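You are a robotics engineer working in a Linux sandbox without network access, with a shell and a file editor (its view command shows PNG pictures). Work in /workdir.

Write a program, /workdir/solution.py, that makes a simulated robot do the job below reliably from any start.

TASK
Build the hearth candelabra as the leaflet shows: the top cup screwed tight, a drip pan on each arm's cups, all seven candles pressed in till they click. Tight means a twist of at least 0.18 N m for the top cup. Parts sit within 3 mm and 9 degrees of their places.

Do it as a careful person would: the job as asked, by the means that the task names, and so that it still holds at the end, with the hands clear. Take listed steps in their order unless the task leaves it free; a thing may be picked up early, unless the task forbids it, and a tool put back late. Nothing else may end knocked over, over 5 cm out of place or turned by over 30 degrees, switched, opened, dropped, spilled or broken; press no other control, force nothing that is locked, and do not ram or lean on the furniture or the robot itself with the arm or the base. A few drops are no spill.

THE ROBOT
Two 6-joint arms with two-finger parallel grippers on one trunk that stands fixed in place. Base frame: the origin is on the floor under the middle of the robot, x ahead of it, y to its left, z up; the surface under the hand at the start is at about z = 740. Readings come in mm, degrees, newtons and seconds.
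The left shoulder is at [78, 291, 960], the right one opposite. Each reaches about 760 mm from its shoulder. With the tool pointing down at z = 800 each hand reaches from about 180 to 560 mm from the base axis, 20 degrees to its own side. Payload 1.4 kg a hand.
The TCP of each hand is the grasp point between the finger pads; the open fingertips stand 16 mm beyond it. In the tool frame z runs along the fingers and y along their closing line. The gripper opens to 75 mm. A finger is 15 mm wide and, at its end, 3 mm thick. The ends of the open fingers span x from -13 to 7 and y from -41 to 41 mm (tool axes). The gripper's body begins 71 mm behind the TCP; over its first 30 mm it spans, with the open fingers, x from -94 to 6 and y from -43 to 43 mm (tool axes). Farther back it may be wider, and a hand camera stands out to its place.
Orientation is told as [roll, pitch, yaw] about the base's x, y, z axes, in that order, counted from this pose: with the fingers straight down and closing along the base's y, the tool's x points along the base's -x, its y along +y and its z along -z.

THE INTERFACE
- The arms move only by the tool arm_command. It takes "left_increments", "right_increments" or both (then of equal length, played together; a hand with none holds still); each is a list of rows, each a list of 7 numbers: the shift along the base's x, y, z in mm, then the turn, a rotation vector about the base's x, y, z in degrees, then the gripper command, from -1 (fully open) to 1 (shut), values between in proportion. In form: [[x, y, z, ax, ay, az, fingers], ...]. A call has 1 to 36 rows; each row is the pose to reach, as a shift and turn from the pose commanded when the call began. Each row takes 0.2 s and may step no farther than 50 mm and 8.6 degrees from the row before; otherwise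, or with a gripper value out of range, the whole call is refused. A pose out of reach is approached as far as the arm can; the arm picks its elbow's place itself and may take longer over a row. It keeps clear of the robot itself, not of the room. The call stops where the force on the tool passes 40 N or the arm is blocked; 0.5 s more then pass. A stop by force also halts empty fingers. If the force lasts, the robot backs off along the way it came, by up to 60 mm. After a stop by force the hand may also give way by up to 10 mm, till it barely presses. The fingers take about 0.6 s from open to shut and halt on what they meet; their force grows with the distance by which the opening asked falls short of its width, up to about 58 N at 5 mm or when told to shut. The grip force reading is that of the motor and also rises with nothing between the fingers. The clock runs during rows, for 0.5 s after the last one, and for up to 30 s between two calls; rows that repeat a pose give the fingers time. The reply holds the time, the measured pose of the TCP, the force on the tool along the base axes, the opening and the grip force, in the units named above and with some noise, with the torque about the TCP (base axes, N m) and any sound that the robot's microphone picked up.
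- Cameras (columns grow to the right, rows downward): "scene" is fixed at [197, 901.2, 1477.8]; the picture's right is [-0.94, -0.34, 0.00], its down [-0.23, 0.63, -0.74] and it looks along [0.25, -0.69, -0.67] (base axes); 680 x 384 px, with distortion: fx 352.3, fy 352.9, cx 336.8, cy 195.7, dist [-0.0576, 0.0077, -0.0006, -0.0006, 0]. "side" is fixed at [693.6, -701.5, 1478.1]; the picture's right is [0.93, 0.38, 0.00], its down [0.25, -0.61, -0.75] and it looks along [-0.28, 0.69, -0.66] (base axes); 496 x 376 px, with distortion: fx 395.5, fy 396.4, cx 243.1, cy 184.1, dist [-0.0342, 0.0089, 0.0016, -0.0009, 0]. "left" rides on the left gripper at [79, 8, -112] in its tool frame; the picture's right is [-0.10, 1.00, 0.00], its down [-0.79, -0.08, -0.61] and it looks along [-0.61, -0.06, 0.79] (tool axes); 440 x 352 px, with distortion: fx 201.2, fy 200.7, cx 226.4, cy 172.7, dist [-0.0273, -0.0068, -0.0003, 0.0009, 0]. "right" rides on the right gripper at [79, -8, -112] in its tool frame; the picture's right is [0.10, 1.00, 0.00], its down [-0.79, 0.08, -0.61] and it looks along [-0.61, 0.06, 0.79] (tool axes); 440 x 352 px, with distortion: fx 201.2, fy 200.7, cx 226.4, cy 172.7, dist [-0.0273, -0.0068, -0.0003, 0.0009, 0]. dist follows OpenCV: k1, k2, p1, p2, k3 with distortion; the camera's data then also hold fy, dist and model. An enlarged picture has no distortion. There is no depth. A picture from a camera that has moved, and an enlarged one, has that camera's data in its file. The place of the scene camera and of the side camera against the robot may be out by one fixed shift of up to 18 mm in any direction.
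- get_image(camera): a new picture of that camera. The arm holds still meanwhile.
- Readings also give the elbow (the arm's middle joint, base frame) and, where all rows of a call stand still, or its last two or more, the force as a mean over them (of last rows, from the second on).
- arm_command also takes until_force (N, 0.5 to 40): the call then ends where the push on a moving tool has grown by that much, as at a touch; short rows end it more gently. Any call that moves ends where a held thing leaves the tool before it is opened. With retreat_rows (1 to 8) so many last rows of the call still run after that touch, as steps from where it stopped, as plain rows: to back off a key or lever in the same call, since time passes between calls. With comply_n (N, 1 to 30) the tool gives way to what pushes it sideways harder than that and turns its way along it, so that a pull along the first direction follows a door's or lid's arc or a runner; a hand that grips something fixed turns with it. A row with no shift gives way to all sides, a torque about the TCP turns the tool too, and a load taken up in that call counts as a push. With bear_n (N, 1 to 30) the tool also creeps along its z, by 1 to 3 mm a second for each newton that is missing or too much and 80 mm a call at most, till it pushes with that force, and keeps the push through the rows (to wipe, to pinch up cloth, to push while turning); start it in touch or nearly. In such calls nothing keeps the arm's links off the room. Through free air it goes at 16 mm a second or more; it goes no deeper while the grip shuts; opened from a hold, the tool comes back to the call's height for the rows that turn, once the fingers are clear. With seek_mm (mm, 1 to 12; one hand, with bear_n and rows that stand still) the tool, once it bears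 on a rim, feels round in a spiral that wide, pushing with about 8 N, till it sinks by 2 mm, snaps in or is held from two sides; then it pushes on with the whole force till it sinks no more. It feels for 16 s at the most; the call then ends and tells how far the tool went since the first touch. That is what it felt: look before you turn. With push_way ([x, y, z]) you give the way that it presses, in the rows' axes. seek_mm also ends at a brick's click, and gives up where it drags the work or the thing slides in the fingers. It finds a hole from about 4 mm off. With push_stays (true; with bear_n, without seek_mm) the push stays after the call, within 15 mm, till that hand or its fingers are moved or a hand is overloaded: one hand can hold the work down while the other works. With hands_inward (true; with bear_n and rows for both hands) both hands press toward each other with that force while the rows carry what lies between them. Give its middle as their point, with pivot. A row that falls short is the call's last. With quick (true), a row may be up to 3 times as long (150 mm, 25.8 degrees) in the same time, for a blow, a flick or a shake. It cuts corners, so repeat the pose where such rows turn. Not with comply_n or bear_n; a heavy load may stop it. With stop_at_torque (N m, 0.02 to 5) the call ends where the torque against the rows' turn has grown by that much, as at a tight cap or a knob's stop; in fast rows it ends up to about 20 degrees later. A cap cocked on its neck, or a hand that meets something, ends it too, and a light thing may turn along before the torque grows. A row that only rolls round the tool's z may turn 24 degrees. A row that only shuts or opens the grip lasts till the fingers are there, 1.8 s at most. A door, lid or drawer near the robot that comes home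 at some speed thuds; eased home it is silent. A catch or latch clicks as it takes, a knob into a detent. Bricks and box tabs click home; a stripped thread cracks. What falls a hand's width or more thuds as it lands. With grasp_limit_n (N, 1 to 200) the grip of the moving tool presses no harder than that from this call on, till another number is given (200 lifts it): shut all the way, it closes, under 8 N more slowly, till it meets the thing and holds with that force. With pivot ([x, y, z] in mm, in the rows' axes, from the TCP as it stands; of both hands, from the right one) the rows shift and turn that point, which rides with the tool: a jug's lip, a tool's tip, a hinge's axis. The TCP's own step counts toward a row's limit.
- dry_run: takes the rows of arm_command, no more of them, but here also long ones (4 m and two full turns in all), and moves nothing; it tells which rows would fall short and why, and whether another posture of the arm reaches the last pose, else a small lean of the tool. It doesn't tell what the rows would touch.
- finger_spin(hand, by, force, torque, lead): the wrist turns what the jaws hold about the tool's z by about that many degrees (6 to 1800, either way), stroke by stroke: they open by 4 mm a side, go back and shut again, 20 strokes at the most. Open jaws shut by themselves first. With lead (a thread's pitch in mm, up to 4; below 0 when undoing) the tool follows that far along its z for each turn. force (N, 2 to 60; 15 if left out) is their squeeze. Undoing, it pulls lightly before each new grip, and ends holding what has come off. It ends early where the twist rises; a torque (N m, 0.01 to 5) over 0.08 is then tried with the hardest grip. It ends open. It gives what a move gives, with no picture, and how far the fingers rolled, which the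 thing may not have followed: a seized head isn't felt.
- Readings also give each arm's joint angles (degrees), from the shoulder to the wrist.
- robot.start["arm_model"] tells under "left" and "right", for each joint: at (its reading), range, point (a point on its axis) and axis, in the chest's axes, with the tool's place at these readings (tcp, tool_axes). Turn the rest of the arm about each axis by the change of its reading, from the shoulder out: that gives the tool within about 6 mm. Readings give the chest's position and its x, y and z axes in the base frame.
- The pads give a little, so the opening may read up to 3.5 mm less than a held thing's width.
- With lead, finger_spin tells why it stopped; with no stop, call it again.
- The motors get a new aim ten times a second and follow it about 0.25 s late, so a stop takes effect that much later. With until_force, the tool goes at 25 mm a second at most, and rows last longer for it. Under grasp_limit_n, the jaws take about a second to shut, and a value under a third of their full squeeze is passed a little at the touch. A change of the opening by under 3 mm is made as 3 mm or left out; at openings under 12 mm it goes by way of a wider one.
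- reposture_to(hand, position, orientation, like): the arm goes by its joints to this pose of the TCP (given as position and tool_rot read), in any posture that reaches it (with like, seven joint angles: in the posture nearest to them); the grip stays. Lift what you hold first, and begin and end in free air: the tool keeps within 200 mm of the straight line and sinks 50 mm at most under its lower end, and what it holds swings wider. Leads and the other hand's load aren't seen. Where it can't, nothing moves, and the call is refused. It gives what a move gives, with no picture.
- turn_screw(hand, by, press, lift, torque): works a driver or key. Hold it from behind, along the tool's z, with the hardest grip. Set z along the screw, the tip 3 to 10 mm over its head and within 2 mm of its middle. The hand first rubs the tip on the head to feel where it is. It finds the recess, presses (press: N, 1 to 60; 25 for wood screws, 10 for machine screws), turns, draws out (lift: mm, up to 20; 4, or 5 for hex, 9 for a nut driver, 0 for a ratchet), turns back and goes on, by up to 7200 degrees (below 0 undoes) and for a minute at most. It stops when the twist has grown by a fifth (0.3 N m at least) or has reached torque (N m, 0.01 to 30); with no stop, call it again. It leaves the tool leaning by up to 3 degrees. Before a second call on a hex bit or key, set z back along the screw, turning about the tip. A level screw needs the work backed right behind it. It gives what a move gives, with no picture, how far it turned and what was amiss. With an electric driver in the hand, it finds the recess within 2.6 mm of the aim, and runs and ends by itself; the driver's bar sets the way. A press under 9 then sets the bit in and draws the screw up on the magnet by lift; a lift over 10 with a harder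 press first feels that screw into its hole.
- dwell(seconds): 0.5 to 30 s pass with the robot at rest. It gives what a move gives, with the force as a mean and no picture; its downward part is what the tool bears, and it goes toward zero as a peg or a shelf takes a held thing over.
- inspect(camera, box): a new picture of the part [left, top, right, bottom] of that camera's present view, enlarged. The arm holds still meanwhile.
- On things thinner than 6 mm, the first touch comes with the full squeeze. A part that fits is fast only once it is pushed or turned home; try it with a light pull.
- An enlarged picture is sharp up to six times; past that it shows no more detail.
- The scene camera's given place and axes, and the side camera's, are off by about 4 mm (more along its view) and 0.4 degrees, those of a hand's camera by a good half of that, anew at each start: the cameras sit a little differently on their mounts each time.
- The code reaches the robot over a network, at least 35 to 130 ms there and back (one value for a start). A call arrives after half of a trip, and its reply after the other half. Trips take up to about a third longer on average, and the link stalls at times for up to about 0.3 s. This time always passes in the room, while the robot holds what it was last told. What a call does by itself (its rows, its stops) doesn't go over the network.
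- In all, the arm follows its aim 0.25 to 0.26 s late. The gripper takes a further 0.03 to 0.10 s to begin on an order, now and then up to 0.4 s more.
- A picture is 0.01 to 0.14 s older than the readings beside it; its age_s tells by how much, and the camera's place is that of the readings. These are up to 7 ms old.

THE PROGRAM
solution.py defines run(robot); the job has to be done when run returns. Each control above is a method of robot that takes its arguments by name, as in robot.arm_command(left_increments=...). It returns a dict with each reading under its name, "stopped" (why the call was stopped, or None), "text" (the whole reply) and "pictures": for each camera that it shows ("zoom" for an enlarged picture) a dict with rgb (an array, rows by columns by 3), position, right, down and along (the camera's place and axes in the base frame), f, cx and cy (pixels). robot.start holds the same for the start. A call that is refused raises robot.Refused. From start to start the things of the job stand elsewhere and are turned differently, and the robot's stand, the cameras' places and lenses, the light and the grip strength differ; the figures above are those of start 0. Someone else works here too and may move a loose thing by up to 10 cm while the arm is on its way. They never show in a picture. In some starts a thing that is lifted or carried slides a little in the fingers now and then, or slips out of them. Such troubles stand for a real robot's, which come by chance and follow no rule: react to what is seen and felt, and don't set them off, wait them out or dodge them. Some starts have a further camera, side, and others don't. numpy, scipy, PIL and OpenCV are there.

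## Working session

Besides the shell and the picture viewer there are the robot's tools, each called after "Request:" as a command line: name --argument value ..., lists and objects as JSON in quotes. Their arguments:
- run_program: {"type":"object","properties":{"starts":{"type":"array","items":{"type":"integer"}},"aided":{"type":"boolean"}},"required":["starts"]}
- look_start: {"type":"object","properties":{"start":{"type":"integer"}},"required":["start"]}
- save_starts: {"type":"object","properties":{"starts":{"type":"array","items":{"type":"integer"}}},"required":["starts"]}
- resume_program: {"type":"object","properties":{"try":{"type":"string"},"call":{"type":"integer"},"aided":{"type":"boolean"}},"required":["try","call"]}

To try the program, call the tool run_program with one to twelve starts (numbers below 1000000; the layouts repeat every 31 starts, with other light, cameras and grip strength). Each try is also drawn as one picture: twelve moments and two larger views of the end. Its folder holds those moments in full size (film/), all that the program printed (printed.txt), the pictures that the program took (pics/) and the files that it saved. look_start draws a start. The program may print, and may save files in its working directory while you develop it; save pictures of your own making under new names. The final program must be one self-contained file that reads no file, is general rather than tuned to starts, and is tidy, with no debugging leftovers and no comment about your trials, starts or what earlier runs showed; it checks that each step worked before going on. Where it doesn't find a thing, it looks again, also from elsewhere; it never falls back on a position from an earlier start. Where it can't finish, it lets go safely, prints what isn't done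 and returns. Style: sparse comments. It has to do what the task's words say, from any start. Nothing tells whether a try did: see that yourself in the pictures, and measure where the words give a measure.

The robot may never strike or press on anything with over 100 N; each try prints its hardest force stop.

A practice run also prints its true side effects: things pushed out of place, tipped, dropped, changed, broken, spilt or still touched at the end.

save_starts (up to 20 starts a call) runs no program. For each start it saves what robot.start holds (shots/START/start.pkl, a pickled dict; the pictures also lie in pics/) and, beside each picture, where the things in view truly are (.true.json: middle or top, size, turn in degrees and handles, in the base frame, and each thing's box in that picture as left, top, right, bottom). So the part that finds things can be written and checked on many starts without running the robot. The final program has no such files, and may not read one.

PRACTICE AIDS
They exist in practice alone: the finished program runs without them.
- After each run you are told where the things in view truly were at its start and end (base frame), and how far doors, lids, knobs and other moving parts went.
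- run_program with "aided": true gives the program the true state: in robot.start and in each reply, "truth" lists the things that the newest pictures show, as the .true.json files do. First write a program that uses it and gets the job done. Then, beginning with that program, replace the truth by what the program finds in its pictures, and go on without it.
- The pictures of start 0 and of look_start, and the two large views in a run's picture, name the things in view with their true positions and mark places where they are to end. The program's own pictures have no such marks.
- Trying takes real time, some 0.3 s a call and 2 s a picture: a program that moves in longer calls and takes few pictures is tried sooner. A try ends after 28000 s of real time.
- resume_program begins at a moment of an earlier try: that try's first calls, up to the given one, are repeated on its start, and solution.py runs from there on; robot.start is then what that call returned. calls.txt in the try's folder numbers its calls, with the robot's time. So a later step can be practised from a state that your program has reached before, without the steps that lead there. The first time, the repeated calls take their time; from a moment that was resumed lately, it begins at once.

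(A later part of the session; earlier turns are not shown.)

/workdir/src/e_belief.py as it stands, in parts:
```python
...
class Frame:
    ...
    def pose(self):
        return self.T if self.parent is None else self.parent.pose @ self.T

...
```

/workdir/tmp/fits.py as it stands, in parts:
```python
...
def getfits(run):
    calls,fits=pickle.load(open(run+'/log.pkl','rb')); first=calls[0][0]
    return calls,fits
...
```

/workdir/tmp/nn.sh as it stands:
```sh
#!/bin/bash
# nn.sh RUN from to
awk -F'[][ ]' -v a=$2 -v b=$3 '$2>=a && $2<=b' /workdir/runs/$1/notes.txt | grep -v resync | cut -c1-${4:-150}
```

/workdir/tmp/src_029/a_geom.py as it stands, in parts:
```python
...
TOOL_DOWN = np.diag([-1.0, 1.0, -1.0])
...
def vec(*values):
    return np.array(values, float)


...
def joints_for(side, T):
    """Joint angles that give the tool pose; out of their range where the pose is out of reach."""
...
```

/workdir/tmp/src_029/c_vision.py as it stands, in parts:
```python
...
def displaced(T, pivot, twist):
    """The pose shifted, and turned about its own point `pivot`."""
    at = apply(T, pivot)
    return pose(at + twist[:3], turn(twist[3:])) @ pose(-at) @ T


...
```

View /workdir/tmp/a.png

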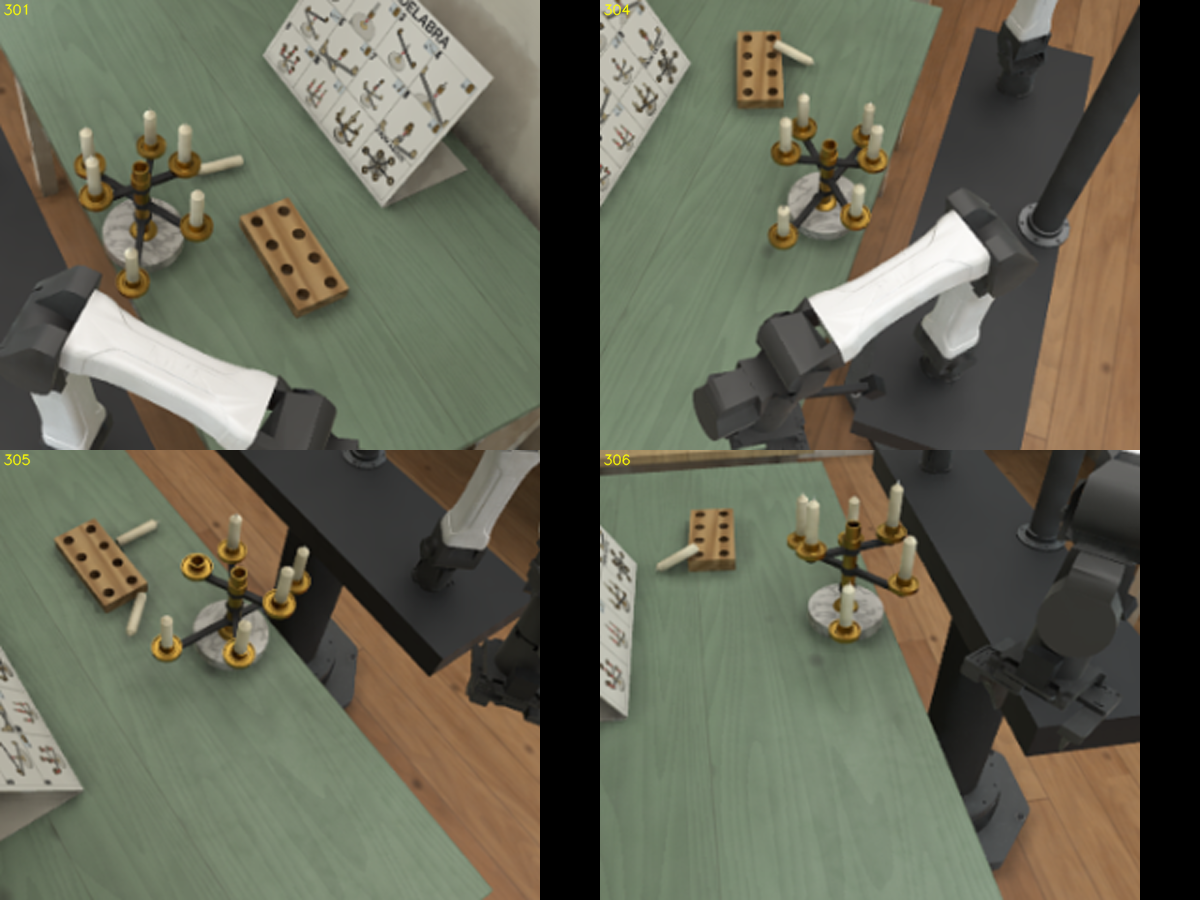

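```bash
cd /workdir && grep -A1 -h "held thing left" runs/033_start30[58]/notes.txt | grep TROUBLE; echo; tmp/nn.sh 033_start301 1187 1196 | grep -v "fit "| head -14; echo; tmp/nn.sh 033_start304 827 1000 | grep -E "seed|match|found|TROUBLE|FIT|MOVE" | head -30; echo; tmp/nn.sh 033_start307 988 1400 | grep -E "seed|match|found|TROUBLE|FIT|MOVE" | head -40
```

```text
[785 1560s] TROUBLE the drip pan slipped out of the fingers
[299 593s] TROUBLE the sleeve slipped out of the fingers
[750 1524s] TROUBLE the drip pan slipped out of the fingers

[1187 2397s]     fingers l 75 w 74.90
[1190 2403s]     travel l [ 379.  416. 1050.] err [ 0.9 -2.1 -0.3 -0.  -0.  -0.7] F [ 2. -0. -0.]
[1191 2403s]   seed pale [497.68 121.98 755.  ] 2879.72
[1192 2403s]     match candle 0 0.58602744 0.83 0.96 0.96
[1192 2403s]     match candle 1 -0.0040678 0.09 0.21 0.21
[1192 2403s]   found candle True [502.3  120.95 750.  ]
[1192 2403s] TROUBLE no candle can be brought to its place
[1193 2433s]     fingers l 75 w 74.90
[1194 2433s]   seed pale [494.7  123.96 755.  ] 2871.47
[1195 2433s]     match candle 0 0.58100986 0.83 0.98 0.98
[1195 2433s]     match candle 1 -0.0030302133 0.09 0.21 0.21
[1195 2433s]   found candle True [501.76 121.47 750.  ]
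[1195 2433s] TROUBLE no candle can be brought to its place
[1196 2463s]     fingers l 75 w 74.90

[843 1686s]   seed pale [ 497.26 -322.4   755.  ] 1320.44
[844 1686s]     match candle 0 0.34618858 0.61 0.95 0.96
[844 1686s]     match candle 1 0.2378591 0.22 0.81 0.81
[844 1686s]   found candle True [ 521.03 -317.87  750.01]
[844 1686s] FIT candle on the medium arm [ 579.62 -344.91  794.02] right -0.47 0.03
[875 1747s] FIT candle on the short arm [ 612.57 -274.87  794.03] right -0.72 0.44
[909 1811s] FIT candle on the short arm [ 595.51 -229.36  794.04] right -0.95 0.69
[943 1877s] FIT candle in the top cup [ 521.95 -318.08  750.01] right -2.27 1.78
[948 1886s] TROUBLE the candle isn't where it was
[959 1888s]   seed pale [ 472.91 -325.84  755.  ] 471.44
[960 1888s]     match candle 0 0.12776442 0.42 0.66 0.66
[960 1888s]     match candle 1 0.044437256 0.18 0.41 0.40
[972 1896s]   seed pale [ 497.76 -322.08  755.  ] 1384.91
[973 1896s]     match candle 0 0.36077926 0.59 0.95 0.95
[973 1896s]     match candle 1 0.2480825 0.20 0.81 0.81
[973 1896s]   found candle True [ 521.26 -317.67  750.01]
[973 1896s] FIT candle in the top cup [ 521.26 -317.67  750.01] right -3.25 1.78
[977 1904s] TROUBLE the candle isn't where it was
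[988 1906s]   seed pale [ 474.38 -324.99  755.  ] 495.48
[989 1906s]     match candle 0 0.24011783 0.42 0.57 0.56
[989 1906s]     match candle 1 0.009430059 0.17 0.39 0.39

[1011 2033s]   seed pale [211.12 250.2  755.  ] 644.28
[1012 2033s]     match candle 0 0.2390105 0.37 0.78 0.03
[1012 2033s]     match candle 1 0.00053398113 0.34 0.02 0.02
[1012 2033s]   seed pale [211.57  34.81 755.  ] 291.42
[1013 2033s]     match candle 1 0.2958809 0.31 0.60 0.00
[1013 2033s]     match candle 0 0.2864724 0.36 0.65 0.00
[1013 2033s]   seed pale [456.74  78.27 755.  ] 292.52
[1014 2033s]     match candle 0 0.58912295 0.62 0.87 0.95
[1014 2033s]     match candle 1 0.35429686 0.22 0.84 0.91
[1014 2033s]   found candle True [468.13  69.6  750.  ]
[1014 2033s] FIT candle on the medium arm [562.13  61.05 793.99] left -1.00 0.69
[1030 2072s] TROUBLE the candle slipped out of the fingers
[1052 2088s]   seed pale [385.93  -2.28 755.  ] 2548.81
[1053 2088s]     match candle 0 0.6122658 0.79 0.98 0.98
[1053 2088s]     match candle 1 0.21227542 0.19 0.68 0.67
[1053 2088s]   found candle True [386.54  -2.13 750.  ]
[1057 2095s]   seed pale [210.7  261.53 755.  ] 556.54
[1058 2095s]     match candle 0 0.22314022 0.32 0.75 0.02
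[1058 2095s]     match candle 1 0.00041470458 0.22 0.00 0.00
[1070 2116s]   seed pale [ 214.74 -267.32  755.  ] 972.45
[1071 2116s]     match candle 0 0.077306435 0.29 0.62 0.01
[1071 2116s]     match candle 1 0.032778203 0.06 0.55 0.01
[1075 2120s]   seed pale [630.72 -44.15 755.  ] 263.58
[1076 2120s]     match candle 0 0.358296 0.25 0.60 0.54
[1076 2120s]     match candle 1 0.10208042 0.21 0.65 0.64
[1090 2138s]   seed pale [553.62 280.96 755.  ] 2333.45
[1091 2138s]     match candle 0 0.6025434 0.82 0.97 0.97
[1091 2138s]     match candle 1 0.24662939 0.25 0.67 0.67
[1091 2138s]   found candle True [560.43 280.73 750.  ]
[1091 2138s] FIT candle on the medium arm [504.68 -38.32 794.  ] left -1.03 0.69
[1124 2211s] FIT candle on the medium arm [556.94 -42.1  794.02] right -0.95 0.69
[1142 2254s] TROUBLE the candle slipped out of the fingers
[1156 2270s]   seed pale [ 216.03 -263.37  755.  ] 960.74
[1157 2270s]     match candle 0 0.08538852 0.30 0.62 0.01
[1157 2270s]     match candle 1 0.07571619 0.06 0.55 0.00
[1185 2301s]   seed pale [211.44 263.4  755.  ] 414.74
[1186 2301s]     match candle 0 0.2222307 0.32 0.73 0.02
[1186 2301s]     match candle 1 5.4167485e-05 0.25 0.00 0.00
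[1199 2317s]   seed pale [225.63  24.98 755.  ] 280.32
[1200 2317s]     match candle 0 0.33514938 0.50 0.65 0.01
```

```bash
cd /workdir && cat src/c_vision.py src/e_belief.py
```

```text
# ---------------------------------------------------------------- pictures and model fitting

class Picture:
    """An undistorted picture with the camera pose `T` (x right, y down, z along the view)."""

    def __init__(self, data):
        self.f, self.centre = float(data["f"]), vec(data["cx"], data["cy"])
        self.rgb = np.asarray(data["rgb"])
        self.size = vec(self.rgb.shape[1], self.rgb.shape[0])
        if data.get("dist") is not None:
            K = np.array([[self.f, 0, self.centre[0]], [0, data.get("fy", self.f), self.centre[1]], [0, 0, 1]])
            square = np.array([[self.f, 0, self.centre[0]], [0, self.f, self.centre[1]], [0, 0, 1]])
            self.rgb = cv2.undistort(self.rgb, K, np.array(data["dist"], float), None, square)
        u, _, vt = np.linalg.svd(np.array([data["right"], data["down"], data["along"]], float).T)
        self.T = pose(data["position"], u @ vt)
        self.image = self.rgb.astype(np.float32)
        self.smooth = cv2.GaussianBlur(self.image, (0, 0), 0.8)
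        self.level = cv2.GaussianBlur(self.image.mean(2), (0, 0), 4) + 25

    @property
    def eye(self):
        return self.T[:3, 3]

    def project(self, points):
        p = (np.asarray(points) - self.eye) @ self.T[:3, :3]
        return self.centre + self.f * p[..., :2] / np.maximum(p[..., 2:], 1.0)

    def ray(self, pixel):
        p = (np.asarray(pixel, float) - self.centre) / self.f
        return np.concatenate([p, np.ones_like(p[..., :1])], -1) @ self.T[:3, :3].T

    def on_level(self, pixel, z):
        d = self.ray(pixel)
        return self.eye + d * (z - self.eye[2]) / np.minimum(d[..., 2:], -1e-3)

    def sees(self, points, margin=3.0):
        uv = self.project(points)
        ahead = (np.asarray(points) - self.eye) @ self.T[:3, 2] > 10
        return ahead & ((uv > margin) & (uv < self.size - 1 - margin)).all(-1)

    def scale(self, point):
        """Pixels per millimetre at a point."""
        return self.f / max((point - self.eye) @ self.T[:3, 2], 20.0)


def sample(image, uv):
    uv = uv.astype(np.float32)
    return cv2.remap(image, uv[..., 0], uv[..., 1], cv2.INTER_LINEAR, borderMode=cv2.BORDER_REPLICATE)


def visible_edges(pic, solids, T, blockers=(), spacing=5.0):
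    """Edge points and tangents, in the part's own frame, that the picture can show."""
    eye = apply(inv(T), pic.eye)
    centre = apply(T, np.mean([sum(s.bounds()) / 2 for s in solids], 0))
    step = spacing / pic.scale(centre)
    E = np.concatenate([e for s in solids for e in s.edges(eye, step)])
    E = E[pic.sees(apply(T, E[:, :3]))]
    E = E[~hidden(E[:, :3], eye, solids)]
    for other, where in blockers:
        E = E[~hidden(apply(T, E[:, :3]), pic.eye, other, where)]
    return E


def in_picture(pic, E, T):
    P = apply(T, E[:, :3])
    uv = pic.project(P)
    t = pic.project(P + 0.05 * E[:, 3:] @ T[:3, :3].T) - uv
    t /= np.linalg.norm(t, axis=1, keepdims=True) + 1e-12
    return P, uv, t[:, ::-1] * [1, -1]


def edge_offsets(pic, uv, normal, reach):
    """For each point, how far along its normal the nearest clear edge lies, and how clear it is."""
    s = np.arange(-math.ceil(reach) - 2, math.ceil(reach) + 2.1, 0.5)
    line = uv[:, None] + s[None, :, None] * normal[:, None]
    along = (normal[:, ::-1] * [1, -1])[:, None]
    profile = sum(sample(pic.smooth, line + k * along) for k in (-2, 0, 2)) / 3
    slope = np.linalg.norm(profile[:, 2:] - profile[:, :-2], axis=2) / sample(pic.level, uv[:, None])
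    s = s[1:-1]
    peak = (slope[:, 1:-1] >= slope[:, :-2]) & (slope[:, 1:-1] > slope[:, 2:]) & (np.abs(s[1:-1]) <= reach)
    merit = peak * slope[:, 1:-1] / (slope[:, 1:-1] + 0.08) * np.exp(-(s[1:-1] / reach) ** 2)
    i, k = np.arange(len(uv)), merit.argmax(1) + 1
    a, b, c = slope[i, k - 1], slope[i, k], slope[i, k + 1]
    offset = s[k] + 0.25 * np.clip((c - a) / np.maximum(2 * b - a - c, 1e-9), -1, 1)
    return offset, (merit.max(1) > 0) * b * b / (b * b + 0.05 ** 2)


class Fit:
    """A fitted pose; `support` is the share of the expected edges that the picture shows."""

    def __init__(self, T, support=0.0, count=0, information=np.zeros((6, 6))):
        self.T, self.support, self.count, self.information = T, support, count, information


def displaced(T, pivot, twist):
    """The pose shifted, and turned about its own point `pivot`."""
    at = apply(T, pivot)
    return pose(at + twist[:3], turn(twist[3:])) @ pose(-at) @ T


def twist_to(T, pivot, other):
    return np.r_[apply(other, pivot) - apply(T, pivot), rotvec_of(other[:3, :3] @ T[:3, :3].T)]


def refine(pic, solids, T, pivot, prior, stiffness, blockers=(), reaches=(8, 6, 4, 3, 2, 2, 1.5)):
    """Moves a pose till the model's edges lie on the picture's, while a spring draws it to the prior."""
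    for n, reach in enumerate(reaches):
        if n in (0, 3):
            E = visible_edges(pic, solids, T, blockers)
            if len(E) < 20:
                return Fit(T)
        P, uv, normal = in_picture(pic, E, T)
        offset, clear = edge_offsets(pic, uv, normal, reach)
        depth = (P - pic.eye) @ pic.T[:3, 2]
        pull = np.c_[normal * pic.f, -(normal * (uv - pic.centre)).sum(1)] / depth[:, None] @ pic.T[:3, :3].T
        J = np.c_[pull, np.radians(np.cross(P - apply(T, pivot), pull))]
        back, step = twist_to(T, pivot, prior), np.zeros(6)
        for width in (reach, reach * 0.6, reach * 0.4):
            weight = clear / (1 + ((offset - J @ step) / width) ** 2) ** 2 / (reach * reach)
            information = J.T @ (J * weight[:, None])
            step = np.linalg.solve(information + stiffness, J.T @ (weight * offset) + stiffness @ back)
        T = displaced(T, pivot, step)
    return Fit(T, float((clear * (np.abs(offset - J @ step) < 1.0)).sum() / max(len(E), 60)), len(E), information)


def edge_field(pic, shrink):
    """Edge direction (as a doubled angle) weighted by how clear the edge is."""
    image = cv2.resize(pic.image, None, fx=1 / shrink, fy=1 / shrink, interpolation=cv2.INTER_AREA)
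    level = cv2.resize(pic.level, image.shape[1::-1], interpolation=cv2.INTER_AREA)[..., None]
    gx, gy = (cv2.Sobel(image, cv2.CV_32F, *d, ksize=3) / (8 * level) for d in ((1, 0), (0, 1)))
    field = np.dstack([(gx * gx - gy * gy).sum(2), 2 * (gx * gy).sum(2)])
    return cv2.GaussianBlur(field / (np.linalg.norm(field, axis=2, keepdims=True) + 0.05 ** 2), (0, 0), 0.7)


def search(pic, solids, guesses, reach, blockers=(), shrink=2):
    """Slides each guessed pose up to `reach` mm across the view; gives (score, pose), the best first."""
    field = edge_field(pic, shrink)
    found = []
    for T in guesses:
        E = visible_edges(pic, solids, T, blockers, 2.5 * shrink)
        if len(E) < 12:
            continue
        P, uv, n = in_picture(pic, E, T)
        middle = P.mean(0)
        span = int(min(reach * pic.scale(middle) / shrink, 150)) + 1
        at = np.round((uv + 0.5) / shrink - 0.5).astype(int)
        low, high = at.min(0), at.max(0) + 1
        template = np.zeros((high[1] - low[1], high[0] - low[0], 2), np.float32)
        np.add.at(template, (at[:, 1] - low[1], at[:, 0] - low[0]), np.c_[n[:, 0] ** 2 - n[:, 1] ** 2, 2 * n.prod(1)])
        padded = np.pad(field, ((span + 2, span + 2), (span + 2, span + 2), (0, 0)))
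        window = padded[low[1] + 2:high[1] + 2 * span + 2, low[0] + 2:high[0] + 2 * span + 2]
        _, score, _, where = cv2.minMaxLoc(cv2.matchTemplate(window, template, cv2.TM_CCORR))
        new = unit(pic.ray(pic.project(middle) + (vec(*where) - span) * shrink))
        moved = pic.eye + new * np.linalg.norm(middle - pic.eye) - middle
        found.append((score / (len(E) + 10), shifted(T, moved)))
    return sorted(found, key=lambda item: -item[0])


def deviation(spread):
    return math.sqrt(spread.diagonal()[:3].max())


def locate(pic, solids, T, pivot, spread, blockers=(), is_round=False, reach=np.inf):
    """The best fit of a model that is expected at pose T; `spread` is the covariance of that at the pivot."""
    axis = np.r_[0, 0, 0, T[:3, 2]] * is_round
    flat = np.eye(6) - np.outer(axis, axis)
    spread = flat @ spread @ flat + np.diag(vec(0.5, 0.5, 0.5, 0.2, 0.2, 0.2) ** 2)
    view = unit(apply(T, pivot) - pic.eye)
    errors = 1.2 * np.random.default_rng(0).multivariate_normal(np.zeros(6), spread, 12)
    guesses = [displaced(T, pivot, np.r_[view * (view @ e[:3]), e[3:]]) for e in [np.zeros(6), *errors, *-errors]]
    found = search(pic, solids, guesses, min(reach, 3.5 * deviation(spread)), blockers, 3)
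    stiffness = np.linalg.inv(4 * spread)
    fits = [refine(pic, solids, start, pivot, T, stiffness, blockers) for _, start in found[:3]]
    return max(fits, key=lambda fit: fit.support, default=Fit(T))


# ---------------------------------------------------------------- colours and outlines

def tints(pic):
    red, green, blue = np.moveaxis(np.log(pic.smooth + 6), 2, 0)
    return np.dstack([green - red, green - blue, green])


def colour_masks(pic, table_tint):
    """Sorts the pixels by their tint against the table's."""
    a, b, light = np.moveaxis(tints(pic) - table_tint, 2, 0)
    brass = (b > 0.28) & (b > -0.9 * a) & (light > -1.5)
    wood = (a < -0.3) & ~brass & (light > -1)
    return {"table": (np.abs(a) < 0.09) & (np.abs(b) < 0.12) & (light > -1), "brass": brass, "wood": wood,
            "pale": (a < -0.09) & ~brass & ~wood & (light > -0.5)}


def morph(mask, how, pixels):
    kernel = cv2.getStructuringElement(cv2.MORPH_ELLIPSE, (2 * int(pixels) + 1,) * 2)
    return cv2.morphologyEx(mask.astype(np.uint8), how, kernel) > 0


def filled(pic, outlines):
    mask = np.zeros(pic.rgb.shape[:2], np.uint8)
    for outline in outlines:
        cv2.fillConvexPoly(mask, cv2.convexHull(np.round(outline).astype(np.int32)), 1)
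    return mask > 0


def cover(pic, items):
    """The pixels that are covered by some (solids, pose) pairs."""
    pieces = (apply(T, hull) for solids, T in items for solid in solids for hull in solid.hulls())
    return filled(pic, (pic.project(P) for P in pieces if ((P - pic.eye) @ pic.T[:3, 2] > 5).any()))


def blobs(mask):
    """The pixels of each patch of a mask, the largest first."""
    count, labels = cv2.connectedComponents(morph(mask, cv2.MORPH_OPEN, 1).astype(np.uint8))
    return sorted((np.argwhere(labels == k)[:, ::-1] for k in range(1, count)), key=len, reverse=True)


def share(mask, pixels):
    return mask[pixels[:, 1], pixels[:, 0]].mean()
# ---------------------------------------------------------------- where things and hands really are

class Offsets:
    """Six estimated joint angles."""

    def __init__(self):
        self.value = np.zeros(6)

    def correct(self, error):
        self.value = self.value + error


class Frame:
    """An estimated pose T on a parent (a frame or a hand); its errors are a shift and a turn in the parent's axes."""

    def __init__(self, T, parent=None):
        self.T, self.parent = T, parent

    @property
    def pose(self):
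        return self.T if self.parent is None else self.parent.pose @ self.T

    def correct(self, error):
        self.T = pose(self.T[:3, 3] + error[:3], turn(error[3:]) @ self.T[:3, :3])

    def errors(self, point):
        """How the errors of each block shift and turn a point that rides on this frame."""
        R = np.eye(3) if self.parent is None else self.parent.pose[:3, :3]
        own = np.c_[np.r_[R, np.zeros((3, 3))], twists(self.pose[:3, 3], R.T, point)]
        return [(self, own)] + (self.parent.errors(point) if self.parent else [])


class Thing(Frame):
    """A part; `seat` is where it was put in the candelabra, and `home` tells that it sits there as it should.

    `tries` lists the hands and tool turns with which it was taken up since it was last put down well,
    and `origin` is where it last lay on the table."""

    def __init__(self, kind, T=np.eye(4)):
        super().__init__(T)
        self.kind, self.seat, self.home, self.tries, self.origin = kind, None, False, [], None

    @property
    def middle(self):
        return apply(self.pose, self.kind.middle)

    @property
    def root(self):
        return self.parent.root if isinstance(self.parent, Thing) else self

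    @property
    def upright(self):
        return self.pose[2, 2] > 0.95

    def failures_with(self, hand, poses):
        """How often each tool pose has been tried on it, or one much like it."""
        return sum((poses[:, :3, :3] * R).sum((1, 2)) > 2.9 for tried, R in self.tries if tried is hand)


def twists(origins, axes, point):
    """How a point shifts and turns for each degree about each of the axes."""
    return np.r_[np.radians(np.cross(axes, point - origins)).T, axes.T]


class Belief:
    """A Kalman filter over blocks of six numbers, each an Offsets or a Frame."""

    def __init__(self):
        self.blocks, self.covariance = [], np.zeros((0, 0))

    def span(self, block):
        if block not in self.blocks:
            self.blocks.append(block)
            self.covariance = np.pad(self.covariance, (0, 6))
        first = 6 * self.blocks.index(block)
        return slice(first, first + 6)

    def doubt(self, block, sigma, keep=0.0):
        """Keeps only a share of what is known about a block, and adds fresh doubt."""
        span, keep = self.span(block), np.broadcast_to(keep, 6)
        self.covariance[span] *= keep[:, None]
        self.covariance[:, span] *= keep
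        self.covariance[span, span] += np.diag(np.broadcast_to(sigma, 6) ** 2.0)

    def matrix(self, terms):
        spans = [self.span(block) for block, _ in terms]
        H = np.zeros((6, len(self.covariance)))
        for span, (_, J) in zip(spans, terms):
            H[:, span] += J
        return H

    def spread(self, terms):
        H = self.matrix(terms)
        return H @ self.covariance @ H.T

    def update(self, terms, innovation, information, gate=np.inf):
        """Takes a measurement in, unless it is more surprising than `gate` allows."""
        H = self.matrix(terms)
        across = self.covariance @ H.T
        weight = np.linalg.solve(information @ H @ across + np.eye(6), information)
        if innovation @ weight @ innovation > gate:
            return False
        self.covariance -= across @ weight @ across.T
        self.covariance = (self.covariance + self.covariance.T) / 2
        for block, error in zip(self.blocks, (across @ weight @ innovation).reshape(-1, 6)):
            block.correct(error)
        return True
```

```bash
cd /workdir && f(){ echo "== $1"; tmp/nn.sh 033_start$1 $2 $3 135 | grep -v "match\|seed"; }; f 301 178 196; f 301 657 668; f 301 826 838; f 303 134 146;  f 303 266 276
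```

```text
== 301
[179 331s]     travel l [339. 623. 802.] err [ 1.   0.3  2.7  0.4 -0.4 -0.6] F [ 0.  2. -0.]
[180 331s]   fit sleeve sup 0.74 n 396 d [ 0.9  0.9  2.9  0.1 -0.1  0. ] sd [ 5.4  5.   2.9  0.5  0.5 19.7]
[181 333s]     slide l [339. 624. 794.] err [-0.1 -1.3  3.1  0.1 -0.3 -0.5] F [-2. -3. -0.]
[183 341s]     settle l [339. 624. 794.] err [ 2.4  4.1  0.5  0.7 -0.5  0.1] F [-1. -2. -1.]
[184 344s]     slide l [339. 624. 762.] err [-0.9 -2.8  2.8 -0.4  0.2 -0.1] F [-2. -2. -0.]
[186 352s]     settle l [339. 624. 762.] err [-1.9 -3.4 -1.9 -0.6  0.3  0.1] F [ 2.  2. -0.]
[187 353s]     fingers l 0 w 0.00
[188 355s]     fingers l 41.00 w 41.00
[188 355s] TROUBLE the sleeve isn't in the fingers
[189 356s]     fingers l 41.00 w 41.00
[190 358s]     slide l [337. 620. 800.] err [ 1.2  1.1 -2.3  0.1 -0.1  0. ] F [ 1. -0.  0.]
[190 358s] FIT sleeve 1 [339.38 621.8  754.01] left -1.72 0.44
[192 364s]     travel l [341. 621. 802.] err [-0.6 -0.1  3.5  0.3 -0.9  0.9] F [-3. -2. -1.]
[193 364s]   fit sleeve sup 0.04 n 330 d [14.6  9.1  5.6  1.4 -1.   0. ] sd [ 5.3  5.1  3.5  0.6  0.6 18.8]
[194 364s]   fit sleeve sup 0.50 n 55 d [40.1 29.5  1.7 -3.  -3.8 -0. ] sd [13.3 13.2  5.3  8.   8.  21.3]
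[194 364s] TROUBLE the sleeve isn't where it was
[195 366s]     fingers l 75 w 74.90
== 301
[658 1346s]     travel l [ 330. -150.  799.] err [ 1.5 -1.3  6.  -0.9 -0.2  0.9] F [-1.  3. -0.]
[659 1346s]   fit drip pan sup 0.88 n 658 d [-1.8 -1.5 -0.7  0.   0.2  0. ] sd [ 8.2  7.8  1.8  0.4  0.3 19.1]
[660 1348s]     slide l [ 329. -151.  790.] err [ 3.2 -2.   5.  -0.8 -0.2  0.5] F [ 2. -3.  0.]
[662 1356s]     settle l [ 329. -151.  790.] err [-2.8  4.6 -7.6  0.8  0.5  0. ] F [ 0. -1. -1.]
[663 1359s]     slide l [ 329. -151.  758.] err [ 2.6 -4.8 10.2 -1.3 -0.5  0.2] F [-2.  4.  0.]
[665 1367s]     settle l [ 329. -151.  758.] err [ 2.1 -5.7  8.  -1.3 -0.6  0.1] F [-2.  3. -0.]
[666 1368s]     fingers l 0 w 0.00
[667 1370s]     fingers l 68.00 w 67.50
[667 1370s] TROUBLE the drip pan isn't in the fingers
[668 1371s]     fingers l 68.00 w 67.50
== 301
[826 1688s]     fingers r 68.00 w 68.60
[827 1690s]     slide r [245.  39. 962.] err [ 0.4 -0.1 -3.3 -0.3  0.2 -0. ] F [ 0. -0. -1.]
[828 1690s]   fit drip pan sup 0.87 n 787 d [-0.9 -0.5  0.3 -0.1 -0.2 -0. ] sd [1.3 1.6 1.2 1.2 1.2 2. ]
[828 1690s]   seated drip pan on the short arm [-0.13 -0.02  0.07] 1.00
[828 1690s] SNAP 828 
[828 1690s] FIT drip pan on the short arm [631.58  53.84 744.97] left -1.62 1.00
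[831 1700s]     travel r [ 250. -520.  990.] err [ 1.5  0.9  0.6 -0.1 -0.1 -0.2] F [ 0.  1. -1.]
[833 1708s]     travel l [628.  56. 799.] err [-0.5 -0.1  6.1 -0.1 -0.1 -0.2] F [ 3. -2.  0.]
[834 1708s]   fit drip pan sup 0.74 n 740 d [ 5.4 -3.   2.  -0.2 -0.5 -0. ] sd [6.4 7.  4.8 0.5 0.7 7. ]
[835 1710s]     slide l [631.  54. 791.] err [ 3.9 -0.4  7.4 -0.2 -0.9 -0.2] F [-2.  1.  0.]
[837 1718s]     settle l [631.  54. 791.] err [ 8.5 -2.6 15.5 -0.7 -2.  -0.1] F [-1.  0. -0.]
[837 1718s] TROUBLE something is in the hand's way
[837 1718s] FIT drip pan on the short arm [634.15  52.39 744.97] left -1.64 1.36
== 303
[134 201s]   fit drip pan sup 0.79 n 458 d [-0.7  0.3 -0.2 -0.   0.1 -0. ] sd [ 3.6  3.4  0.8  0.2  0.2 19.7]
[135 201s]   found top cup True [382.39 156.99 755.7 ]
[135 201s] SITES [(4.0, array([305.,  20.]), 60), (4.2, array([305.,  40.]), 60), (4.4, array([305.,  60.]), 60)]
[135 201s] MOVE top cup [382.39 156.99 755.7 ] to [400.   260.   744.19] left -11.78 8.78
[138 214s]     travel l [379. 155. 805.] err [ 4.3  0.7  3.6 -0.  -1.   0.4] F [-1. -0.  1.]
[139 214s]   fit top cup sup 0.70 n 623 d [-0.7 -0.  -0.5 -0.3  0.6 -0. ] sd [3.1 2.8 1.4 0.4 0.5 1.6]
[140 216s]     slide l [379. 156. 797.] err [-0.2  0.8  0.6 -0.1 -0.2  0.1] F [-2.  1. -1.]
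[141 219s]     slide l [379. 156. 765.] err [-0.4  0.9  2.  -0.2 -0.4  0.1] F [-3.  1.  0.]
[143 227s]     settle l [379. 156. 765.] err [-1.8  1.1 -0.6  0.2  0.4  0.1] F [ 0. -1. -1.]
[144 228s]     fingers l 0 w 34.30
[145 230s]     fingers l 61.00 w 61.30
[145 230s] TROUBLE the top cup isn't in the fingers
[146 231s]     fingers l 61.00 w 61.30
== 303
[266 511s]     slide l [292.  -3. 819.] err [ 0.2  0.6  3.1 -0.3 -0.2  0.1] F [-1.  1. -3.]
[266 511s]   stage 62.00 [ 0.55  0.08 64.98]
[268 514s]     fingers l 28.00 w 27.80
[269 518s]     slide l [293.  -2. 945.] err [-0.4  0.1 -3.   0.3  0.2 -0. ] F [ 1. -2.  0.]
[270 518s]   fit long arm sup 0.83 n 339 d [ 0.9 -0.3  1.6 -0.3 -0.7 -0. ] sd [1.8 2.1 1.4 1.3 1.2 2.1]
[270 518s]   seated long arm [ 0.02 -0.05  0.05] 1.00
[270 518s] SNAP 270 
[270 518s] FIT sleeve 2 [332.42 307.48 754.  ] left -0.93 0.25
[272 527s]     travel l [334. 308. 802.] err [-0.7  1.   0.8  0.3 -0.2 -0.9] F [-2.  0.  1.]
[273 527s]   fit sleeve sup 0.75 n 355 d [-0.7  0.9 -0.1 -0.   0.3  0. ] sd [ 6.4  6.2  1.1  0.3  0.4 19.6]
[274 529s]     slide l [334. 309. 794.] err [-1.8 -0.3 -0.2  0.1  0.1 -0.5] F [-2. -1.  0.]
[275 532s]     slide l [334. 309. 762.] err [-1.4 -1.4 22.7 -0.   0.5 -0. ] F [-1. -1. 12.]
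[275 532s] TROUBLE something is in the hand's way
[276 533s]     fingers l 41.00 w 40.80
```

```bash
cd /workdir && tmp/nn.sh 033_start303 276 316 135 | grep -v "match\|seed" | head -50; cat tmp/fits.py | head -30; cat tmp/calls.py
```

```text
[276 533s]     fingers l 41.00 w 40.80
[277 536s]     slide l [332. 308. 825.] err [ 1.1 -0.6 -1.7 -0.   0.1 -0.1] F [0. 1. 0.]
[277 536s] FIT sleeve 2 [332.44 308.39 754.  ] left -0.96 0.25
[279 540s]     travel l [333. 310. 802.] err [-1.9 -1.  -2.1  0.1  0.4 -0.8] F [ 1. -0. -1.]
[280 540s]   fit sleeve sup 0.68 n 379 d [-0.4  0.1  0.3 -0.   0.1 -0. ] sd [ 5.4  4.8  2.8  0.5  0.6 19.3]
[281 541s]     slide l [334. 310. 794.] err [-0.6 -1.   0.4  0.2  0.1 -0.7] F [ 1. -1.  1.]
[282 544s]     slide l [334. 310. 762.] err [-0.6 -1.3 17.5 -0.2 -0.2 -0.2] F [-2. -1. 10.]
[284 552s]     settle l [334. 310. 762.] err [-1.  -2.  17.1 -0.6  0.7  0.1] F [-0. -0. 12.]
[284 552s] TROUBLE something is in the hand's way
[285 554s]     fingers l 41.00 w 40.80
[286 556s]     slide l [333. 308. 819.] err [ 0.2 -0.3 -6.2 -0.1  0.1  0.1] F [ 0. -0.  0.]
[286 556s] FIT sleeve 2 [332.5  308.55 754.  ] left -0.99 0.25
[288 560s]     travel l [333. 310. 802.] err [-4.3 -0.5 -4.1  0.2  0.6 -0.7] F [-1.  0. -0.]
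[289 560s]   fit sleeve sup 0.69 n 372 d [ 0.2 -0.1 -0.1 -0.  -0.1  0. ] sd [ 5.5  4.8  2.9  0.5  0.7 19.3]
[290 562s]     slide l [333. 310. 794.] err [ 0.5  0.8 -3.3  0.3 -0.  -0.5] F [2. 1. 0.]
[292 570s]     settle l [333. 310. 794.] err [-0.9  0.6 -2.   0.2 -0.   0. ] F [-2. -1.  0.]
[293 573s]     slide l [333. 310. 762.] err [-1.9 -0.1 -0.8  0.   0.4  0. ] F [1. 1. 0.]
[294 577s]     settle l [333. 310. 762.] err [-0.2  0.6 -0.7  0.1  0.  -0.1] F [-1. -1. -1.]
[295 578s]     fingers l 0 w 24.00
[300 585s] INJECTED sleeve [335. 310. 784.] -> [([338.0, 308.0, 754.0], -18.0, 0)] []
[300 585s] TROUBLE the sleeve slipped out of the fingers
[301 587s]     fingers l 75 w 74.80
[303 587s]   fit top cup sup 0.71 n 575 d [ 0.2  0.1  0.  -0.1 -0.  -0. ] sd [7.4 7.2 3.2 0.5 0.7 2.2]
[304 587s]   found sleeve True [333.47 308.45 753.99]
[304 587s] FIT sleeve 2 [333.47 308.45 753.99] left -0.93 0.25
[306 594s]     travel l [335. 309. 802.] err [ 3.1  0.6  1.5 -0.  -0.5  0.5] F [ 1. -0.  0.]
[307 594s]   fit sleeve sup 0.75 n 433 d [-0.4 -0.3  0.1  0.2  0.1  0. ] sd [ 2.9  2.5  1.3  0.4  0.5 20.1]
[308 595s]     slide l [335. 309. 794.] err [-0.5 -0.2  0.3 -0.1  0.1  0.4] F [0. 1. 1.]
[309 598s]     slide l [335. 309. 762.] err [-0.8  0.2 23.9 -0.1  0.2  0.4] F [-0. -0. 13.]
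[309 598s] TROUBLE something is in the hand's way
[310 600s]     fingers l 41.00 w 40.80
[311 602s]     slide l [334. 309. 826.] err [ 2.   0.2 -0.3 -0.  -0.2  0. ] F [-0. -0.  0.]
[311 602s] FIT sleeve 2 [333.31 307.98 753.99] left -0.96 0.25
[313 606s]     travel l [334. 309. 802.] err [-2.3 -1.4 -1.7  0.1  0.3 -0.5] F [-0. -0.  0.]
[314 606s]   fit sleeve sup 0.68 n 378 d [-0.3  1.   0.3  0.1  0.1 -0. ] sd [ 5.4  4.8  2.8  0.5  0.7 19.7]
[315 608s]     slide l [334. 310. 794.] err [ 2.6 -0.3  1.1  0.1 -0.7 -0.3] F [-0. -0. -0.]
[316 611s]     slide l [334. 310. 762.] err [ 1.6 -0.4 19.3  0.  -0.6 -0.3] F [-2.  0. 11.]
"""fits.py RUN n1 n2 ... | name : draws logged fits"""
from dev import *
load('src/a_geom.py','src/b_shapes.py','src/c_vision.py','src/d_parts.py')
KINDS={k.name:k for k in [v for v in list(globals().values()) if isinstance(v,Kind)]+ARMS}
def rundir(a): return sorted(glob.glob(f'/workdir/runs/{a}*'))[0] if not os.path.isdir(a) else a
def getfits(run):
    calls,fits=pickle.load(open(run+'/log.pkl','rb')); first=calls[0][0]
    return calls,fits
def picof(run,f):
    pic=Picture(readpic(picmap(run)[f['n']])); pic.T=f['cam']; return pic
@functools.lru_cache(None)
def picmap(run):
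    calls,_=getfits(run); ns=[c[0] for c in calls if c[1] in('inspect','get_image')]
    fs=sorted((f for f in glob.glob(run+'/pics/*.png') if not os.path.basename(f).startswith('000')),key=lambda f:int(os.path.basename(f).split('_')[0]))
    return dict(zip(ns[::-1],fs[::-1]))
def solids_of(n): return KINDS[n].solids if n in KINDS else gripper_solids(75 if n=='gripper' else n[1])
def blockers_of(f): return [(solids_of(n),w) for n,w in f['blockers']]
if __name__=='__main__':
    run=rundir(sys.argv[1]); calls,fits=getfits(run)
    sel=[f for f in fits if str(f['n']) in sys.argv[2:] or f['name'] in sys.argv[2:] or (sys.argv[2]=='bad' and f['support']<.5)][:12]
    k=1.5 if len(sel)<=4 else 1.2 if len(sel)<=6 else 1
    sheet([draw(picof(run,f),[(solids_of(f['name']),f['T'])],k,blockers_of(f)) for f in sel],2 if len(sel)<=4 else 3 if len(sel)<=9 else 4,labels=['%d %s %.2f'%(f['n'],f['name'],f['support']) for f in sel])
from fits import *
run=rundir(sys.argv[1]); calls,fits=getfits(run); a,b=int(sys.argv[2]),int(sys.argv[3])
for n,name,k,r in calls:
    if a<=n<=b and 't' in r and 'left_position' in r:
        h='left' if 'left_increments' in k or k.get('hand')=='left' else 'right'
        rows=k.get(h+'_increments',[[0]*7])
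        T=pose(r[h+'_position'],Rotation.from_euler('xyz',r[h+'_tool_rot'],degrees=True).as_matrix()@TOOL_DOWN)
        print(n,name[:6],h[0],len(rows),np.array(rows[-1][:3]).round(1),'p',r[h+'_position'],'q',joints_for(h,T).round(1),'F',r[h+'_contact_force'],'w',r[h+'_gripper_width'],r['stopped'] or '',{x:y for x,y in k.items() if 'incr' not in x and x!='quick'} or '')
```

```bash
cd /workdir/tmp && export OMP_NUM_THREADS=1 OPENBLAS_NUM_THREADS=1 && python3 fits.py 033_start303 273 289 307 314 && python3 calls.py 033_start303 274 275 && python3 calls.py 033_start303 292 293
```

```text
274 arm_co l 5 [-1.1  0.7 -8.2] p [336.1, 308.1, 793.8] q [  7.6  36.9 105.4  52.3  -5.7  16.1] F [-2.0, -0.8, 0.3] w 40.8  
275 arm_co l 11 [  0.3   0.  -32.1] p [336.6, 307.0, 784.7] q [  7.6  38.5 105.4  51.1  -5.9  16.5] F [-0.9, -0.6, 12.1] w 40.5  
292 arm_co l 17 [ 0.7 -0.5  1.3] p [337.1, 310.9, 793.4] q [ 17.6  29.  119.3  40.5 -13.6  53.9] F [-1.6, -1.3, 0.4] w 40.8  
293 arm_co l 11 [  0.5  -0.2 -31.1] p [336.1, 310.3, 762.5] q [ 17.6  34.3 120.2  34.7 -13.6  53.9] F [0.8, 0.7, 0.1] w 40.8  
```

View /workdir/tmp/a.png

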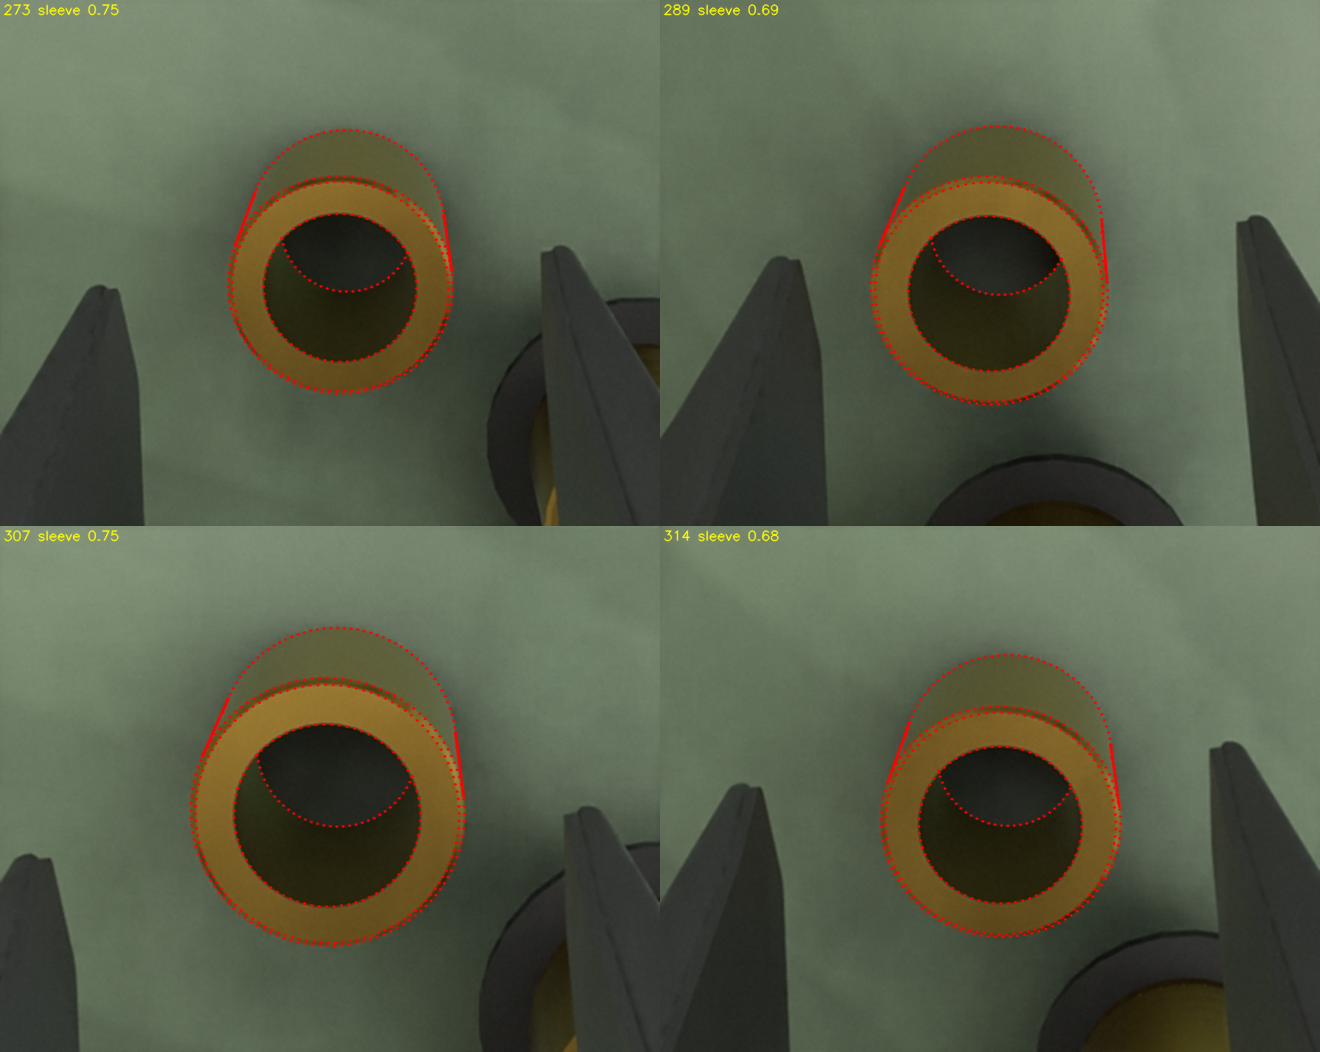

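```bash
cd /workdir/tmp && export OMP_NUM_THREADS=1 OPENBLAS_NUM_THREADS=1 && cat > fr.py <<'P'
from fits import *
F=vec(0.42, 1.6, 1.45, 1.6, 1.25, 0.72)
def rd(r,h): return pose(r[h+'_position'],Rotation.from_euler('xyz',r[h+'_tool_rot'],degrees=True).as_matrix()@TOOL_DOWN)
def track(run):
    calls,_=getfits(run); cmd={}; q={}; out=[]
    for n,name,k,r in calls:
        if name=='reposture_to':
            cmd[k['hand']]=pose(k['position'],Rotation.from_euler('xyz',k['orientation'],degrees=True).as_matrix()@TOOL_DOWN); q[k['hand']]=joints_for(k['hand'],rd(r,k['hand']))
        if name!='arm_command': continue
        h='left' if 'left_increments' in k else 'right'; rows=np.array(k[h+'_increments'])
        if h in cmd:
            P=np.array([displaced(cmd[h],np.zeros(3),x[:6]) for x in rows]); A=joints_for(h,P); cmd[h]=P[-1]; q1=joints_for(h,rd(r,h))
            out.append(dict(n=n,h=h,A=A,q0=q[h],q1=q1,stop=r['stopped'],w=r[h+'_gripper_width'],F=np.array(r[h+'_contact_force']))); q[h]=q1
            if r['stopped'] or 'out of reach' in r['text']: cmd[h]=rd(r,h)
    return out
if __name__=='__main__':
  for run in sorted(glob.glob('/workdir/runs/033_*'))+sorted(glob.glob('/workdir/runs/029_*')):
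    o=track(run)
    for h in ('left','right'):
        lag=[[] for _ in range(6)]; e=[]
        for c in o:
            if c['h']!=h or c['stop']: continue
            A=c['A']
            if len(A)==17 and np.abs(A[0]-A[1]).max()<1e-6 and np.abs(A[0]-A[2])[1]>2: e.append(c['q1']-A[-1]); continue
            if len(A)>5 and np.abs(A[-2]-A[-3]).max()<1e-6 and np.linalg.norm(c['F'])<6:
                d=np.sign(A[-2]-A[-1]); mv=(c['q1']-c['q0'])*d
                for j in range(6):
                    if abs(A[-2,j]-A[-1,j])>0.8*F[j] and 1<mv[j]<10: lag[j].append(((A[-2,j]-c['q1'][j])*d[j],d[j]))
        s=[(np.median([l for l,d in L if d>0] or [np.nan])+np.median([l for l,d in L if d<0] or [np.nan]))/2 for L in lag]/F
        e=np.array(e).reshape(-1,6)
        print(run[-12:],h[0],'lag/F',s.round(2),'settle sd',e.std(0).round(2),len(e))
P
python3 fr.py 2>/dev/null
```

```text
033_start301 l lag/F [1.18 1.1  0.75 0.9  0.83 1.28] settle sd [0.12 0.81 0.81 0.8  0.45 0.13] 110
033_start301 r lag/F [1.34 1.07 0.8  0.78 0.73 1.  ] settle sd [0.09 0.38 0.46 0.29 0.08 0.1 ] 55
033_start302 l lag/F [ nan  nan  nan 0.81 0.81  nan] settle sd [nan nan nan nan nan nan] 0
033_start302 r lag/F [ nan 0.91 0.47 0.76  nan  nan] settle sd [0.07 0.19 0.51 0.19 0.04 0.04] 7
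033_start303 l lag/F [1.24 1.01 0.64 0.81 0.86 1.34] settle sd [0.08 0.9  0.62 1.05 0.32 0.13] 74
033_start303 r lag/F [1.32 1.05 0.68 0.89 0.94 1.13] settle sd [0.12 0.24 0.31 0.19 0.07 0.08] 51
033_start304 l lag/F [0.92 1.07 0.64 0.77 0.87 1.11] settle sd [0.05 0.93 0.66 0.57 0.56 0.09] 23
033_start304 r lag/F [1.06 1.09 0.68 0.89 0.8  1.22] settle sd [0.06 1.04 0.63 0.38 0.19 0.1 ] 73
033_start305 l lag/F [1.16 1.09 0.71 0.76 0.91 1.26] settle sd [0.05 0.87 0.81 2.49 0.35 0.11] 81
033_start305 r lag/F [1.21 1.11 0.7  0.92 0.77  nan] settle sd [0.06 0.25 0.27 0.23 0.08 0.07] 45
033_start306 l lag/F [1.1  0.94 0.72 0.94 0.96 1.13] settle sd [0.06 0.75 0.61 0.57 0.29 0.09] 45
033_start306 r lag/F [1.19 1.11 0.81 0.81 0.78 0.81] settle sd [0.1  0.3  0.45 0.31 0.1  0.09] 65
033_start307 l lag/F [1.33 0.96 0.82 0.79 0.9  0.99] settle sd [0.1  0.8  0.69 0.76 0.28 0.12] 98
033_start307 r lag/F [ nan 0.86 0.72 0.86 0.92  nan] settle sd [0.08 0.23 0.4  0.24 0.07 0.1 ] 29
033_start308 l lag/F [1.36 1.14 0.74 0.68 0.76  nan] settle sd [0.11 0.78 0.67 0.97 0.47 0.11] 42
033_start308 r lag/F [ nan 1.08 0.76 0.94 0.72 0.94] settle sd [0.08 0.27 0.36 0.21 0.1  0.09] 83
/029_start66 l lag/F [1.19 1.1  0.75 0.82 0.81  nan] settle sd [0.12 0.49 0.4  0.55 0.49 0.11] 23
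/029_start66 r lag/F [ nan 1.02 0.66 0.93 1.   1.12] settle sd [0.06 0.79 0.68 0.87 0.09 0.14] 78
/029_start68 l lag/F [1.16 1.01 0.76 0.9   nan  nan] settle sd [0.09 0.46 0.38 0.24 0.98 0.09] 12
/029_start68 r lag/F [1.04 1.06 0.78 0.95 0.87 1.01] settle sd [0.09 0.53 0.46 0.48 0.32 0.1 ] 85
/029_start80 l lag/F [1.06 1.11 0.71 0.87 0.82  nan] settle sd [0.54 1.53 0.86 2.04 1.18 0.1 ] 43
/029_start80 r lag/F [1.35 1.07 0.72 0.98 0.75 1.23] settle sd [0.08 0.21 0.39 0.27 0.09 0.11] 58
/029_start81 l lag/F [1.06 1.15 0.69 0.93 0.62  nan] settle sd [0.08 0.67 0.5  0.57 0.25 0.09] 75
/029_start81 r lag/F [ nan 1.18 0.8  0.77 0.81 0.89] settle sd [0.11 0.3  0.38 0.24 0.07 0.07] 48
/029_start82 l lag/F [1.1  1.11 0.7  0.79 0.81 0.99] settle sd [0.09 0.9  0.74 1.48 0.45 0.08] 45
/029_start82 r lag/F [ nan 1.17 0.74 0.92 0.88 1.17] settle sd [0.1  0.24 0.29 0.2  0.09 0.08] 64
/029_start83 l lag/F [1.19 1.17 0.68 0.72 0.94 0.85] settle sd [0.08 0.49 0.33 0.42 0.39 0.08] 28
/029_start83 r lag/F [1.17 1.04 0.74 0.8  0.92 1.01] settle sd [0.07 0.8  0.64 0.71 0.34 0.1 ] 55
/029_start84 l lag/F [1.23 1.1  0.77 0.97 0.85 1.31] settle sd [0.11 0.87 0.65 0.79 0.35 0.14] 81
/029_start84 r lag/F [ nan 1.07 0.76 0.81 0.82 0.95] settle sd [0.08 0.21 0.43 0.26 0.07 0.09] 43
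/029_start85 l lag/F [0.98 1.07 0.76 0.87 0.84 1.28] settle sd [0.06 0.79 0.53 0.34 0.39 0.12] 44
/029_start85 r lag/F [ nan 1.06 0.72 0.99 0.91 1.16] settle sd [0.06 0.27 0.44 0.25 0.11 0.1 ] 69
/029_start86 l lag/F [1.34 1.07 0.67 0.81 0.91  nan] settle sd [0.1  0.69 0.68 0.62 0.24 0.11] 73
/029_start86 r lag/F [1.44 1.06 0.74 0.88 0.91  nan] settle sd [0.12 0.28 0.42 0.28 0.07 0.1 ] 43
/029_start87 l lag/F [1.04 1.06 0.71 0.81 0.86  nan] settle sd [0.06 1.39 0.92 0.46 0.57 0.1 ] 30
/029_start87 r lag/F [ nan 1.06 0.66 0.89 0.83 1.17] settle sd [0.07 0.29 0.49 0.5  0.1  0.1 ] 89
/029_start91 l lag/F [1.16 1.11 0.76 0.77 0.83  nan] settle sd [0.13 0.53 0.66 0.51 0.41 0.12] 34
/029_start91 r lag/F [ nan 1.09 0.82 0.98 0.78 1.04] settle sd [0.1  1.02 0.71 0.73 0.13 0.11] 92
/029_start92 l lag/F [1.29 1.04 0.78 0.94 0.81 1.03] settle sd [0.1  0.46 0.4  0.34 0.21 0.09] 45
/029_start92 r lag/F [ nan 1.06 0.72 0.82 0.93 1.39] settle sd [0.07 1.17 0.81 1.56 0.32 0.17] 73
```

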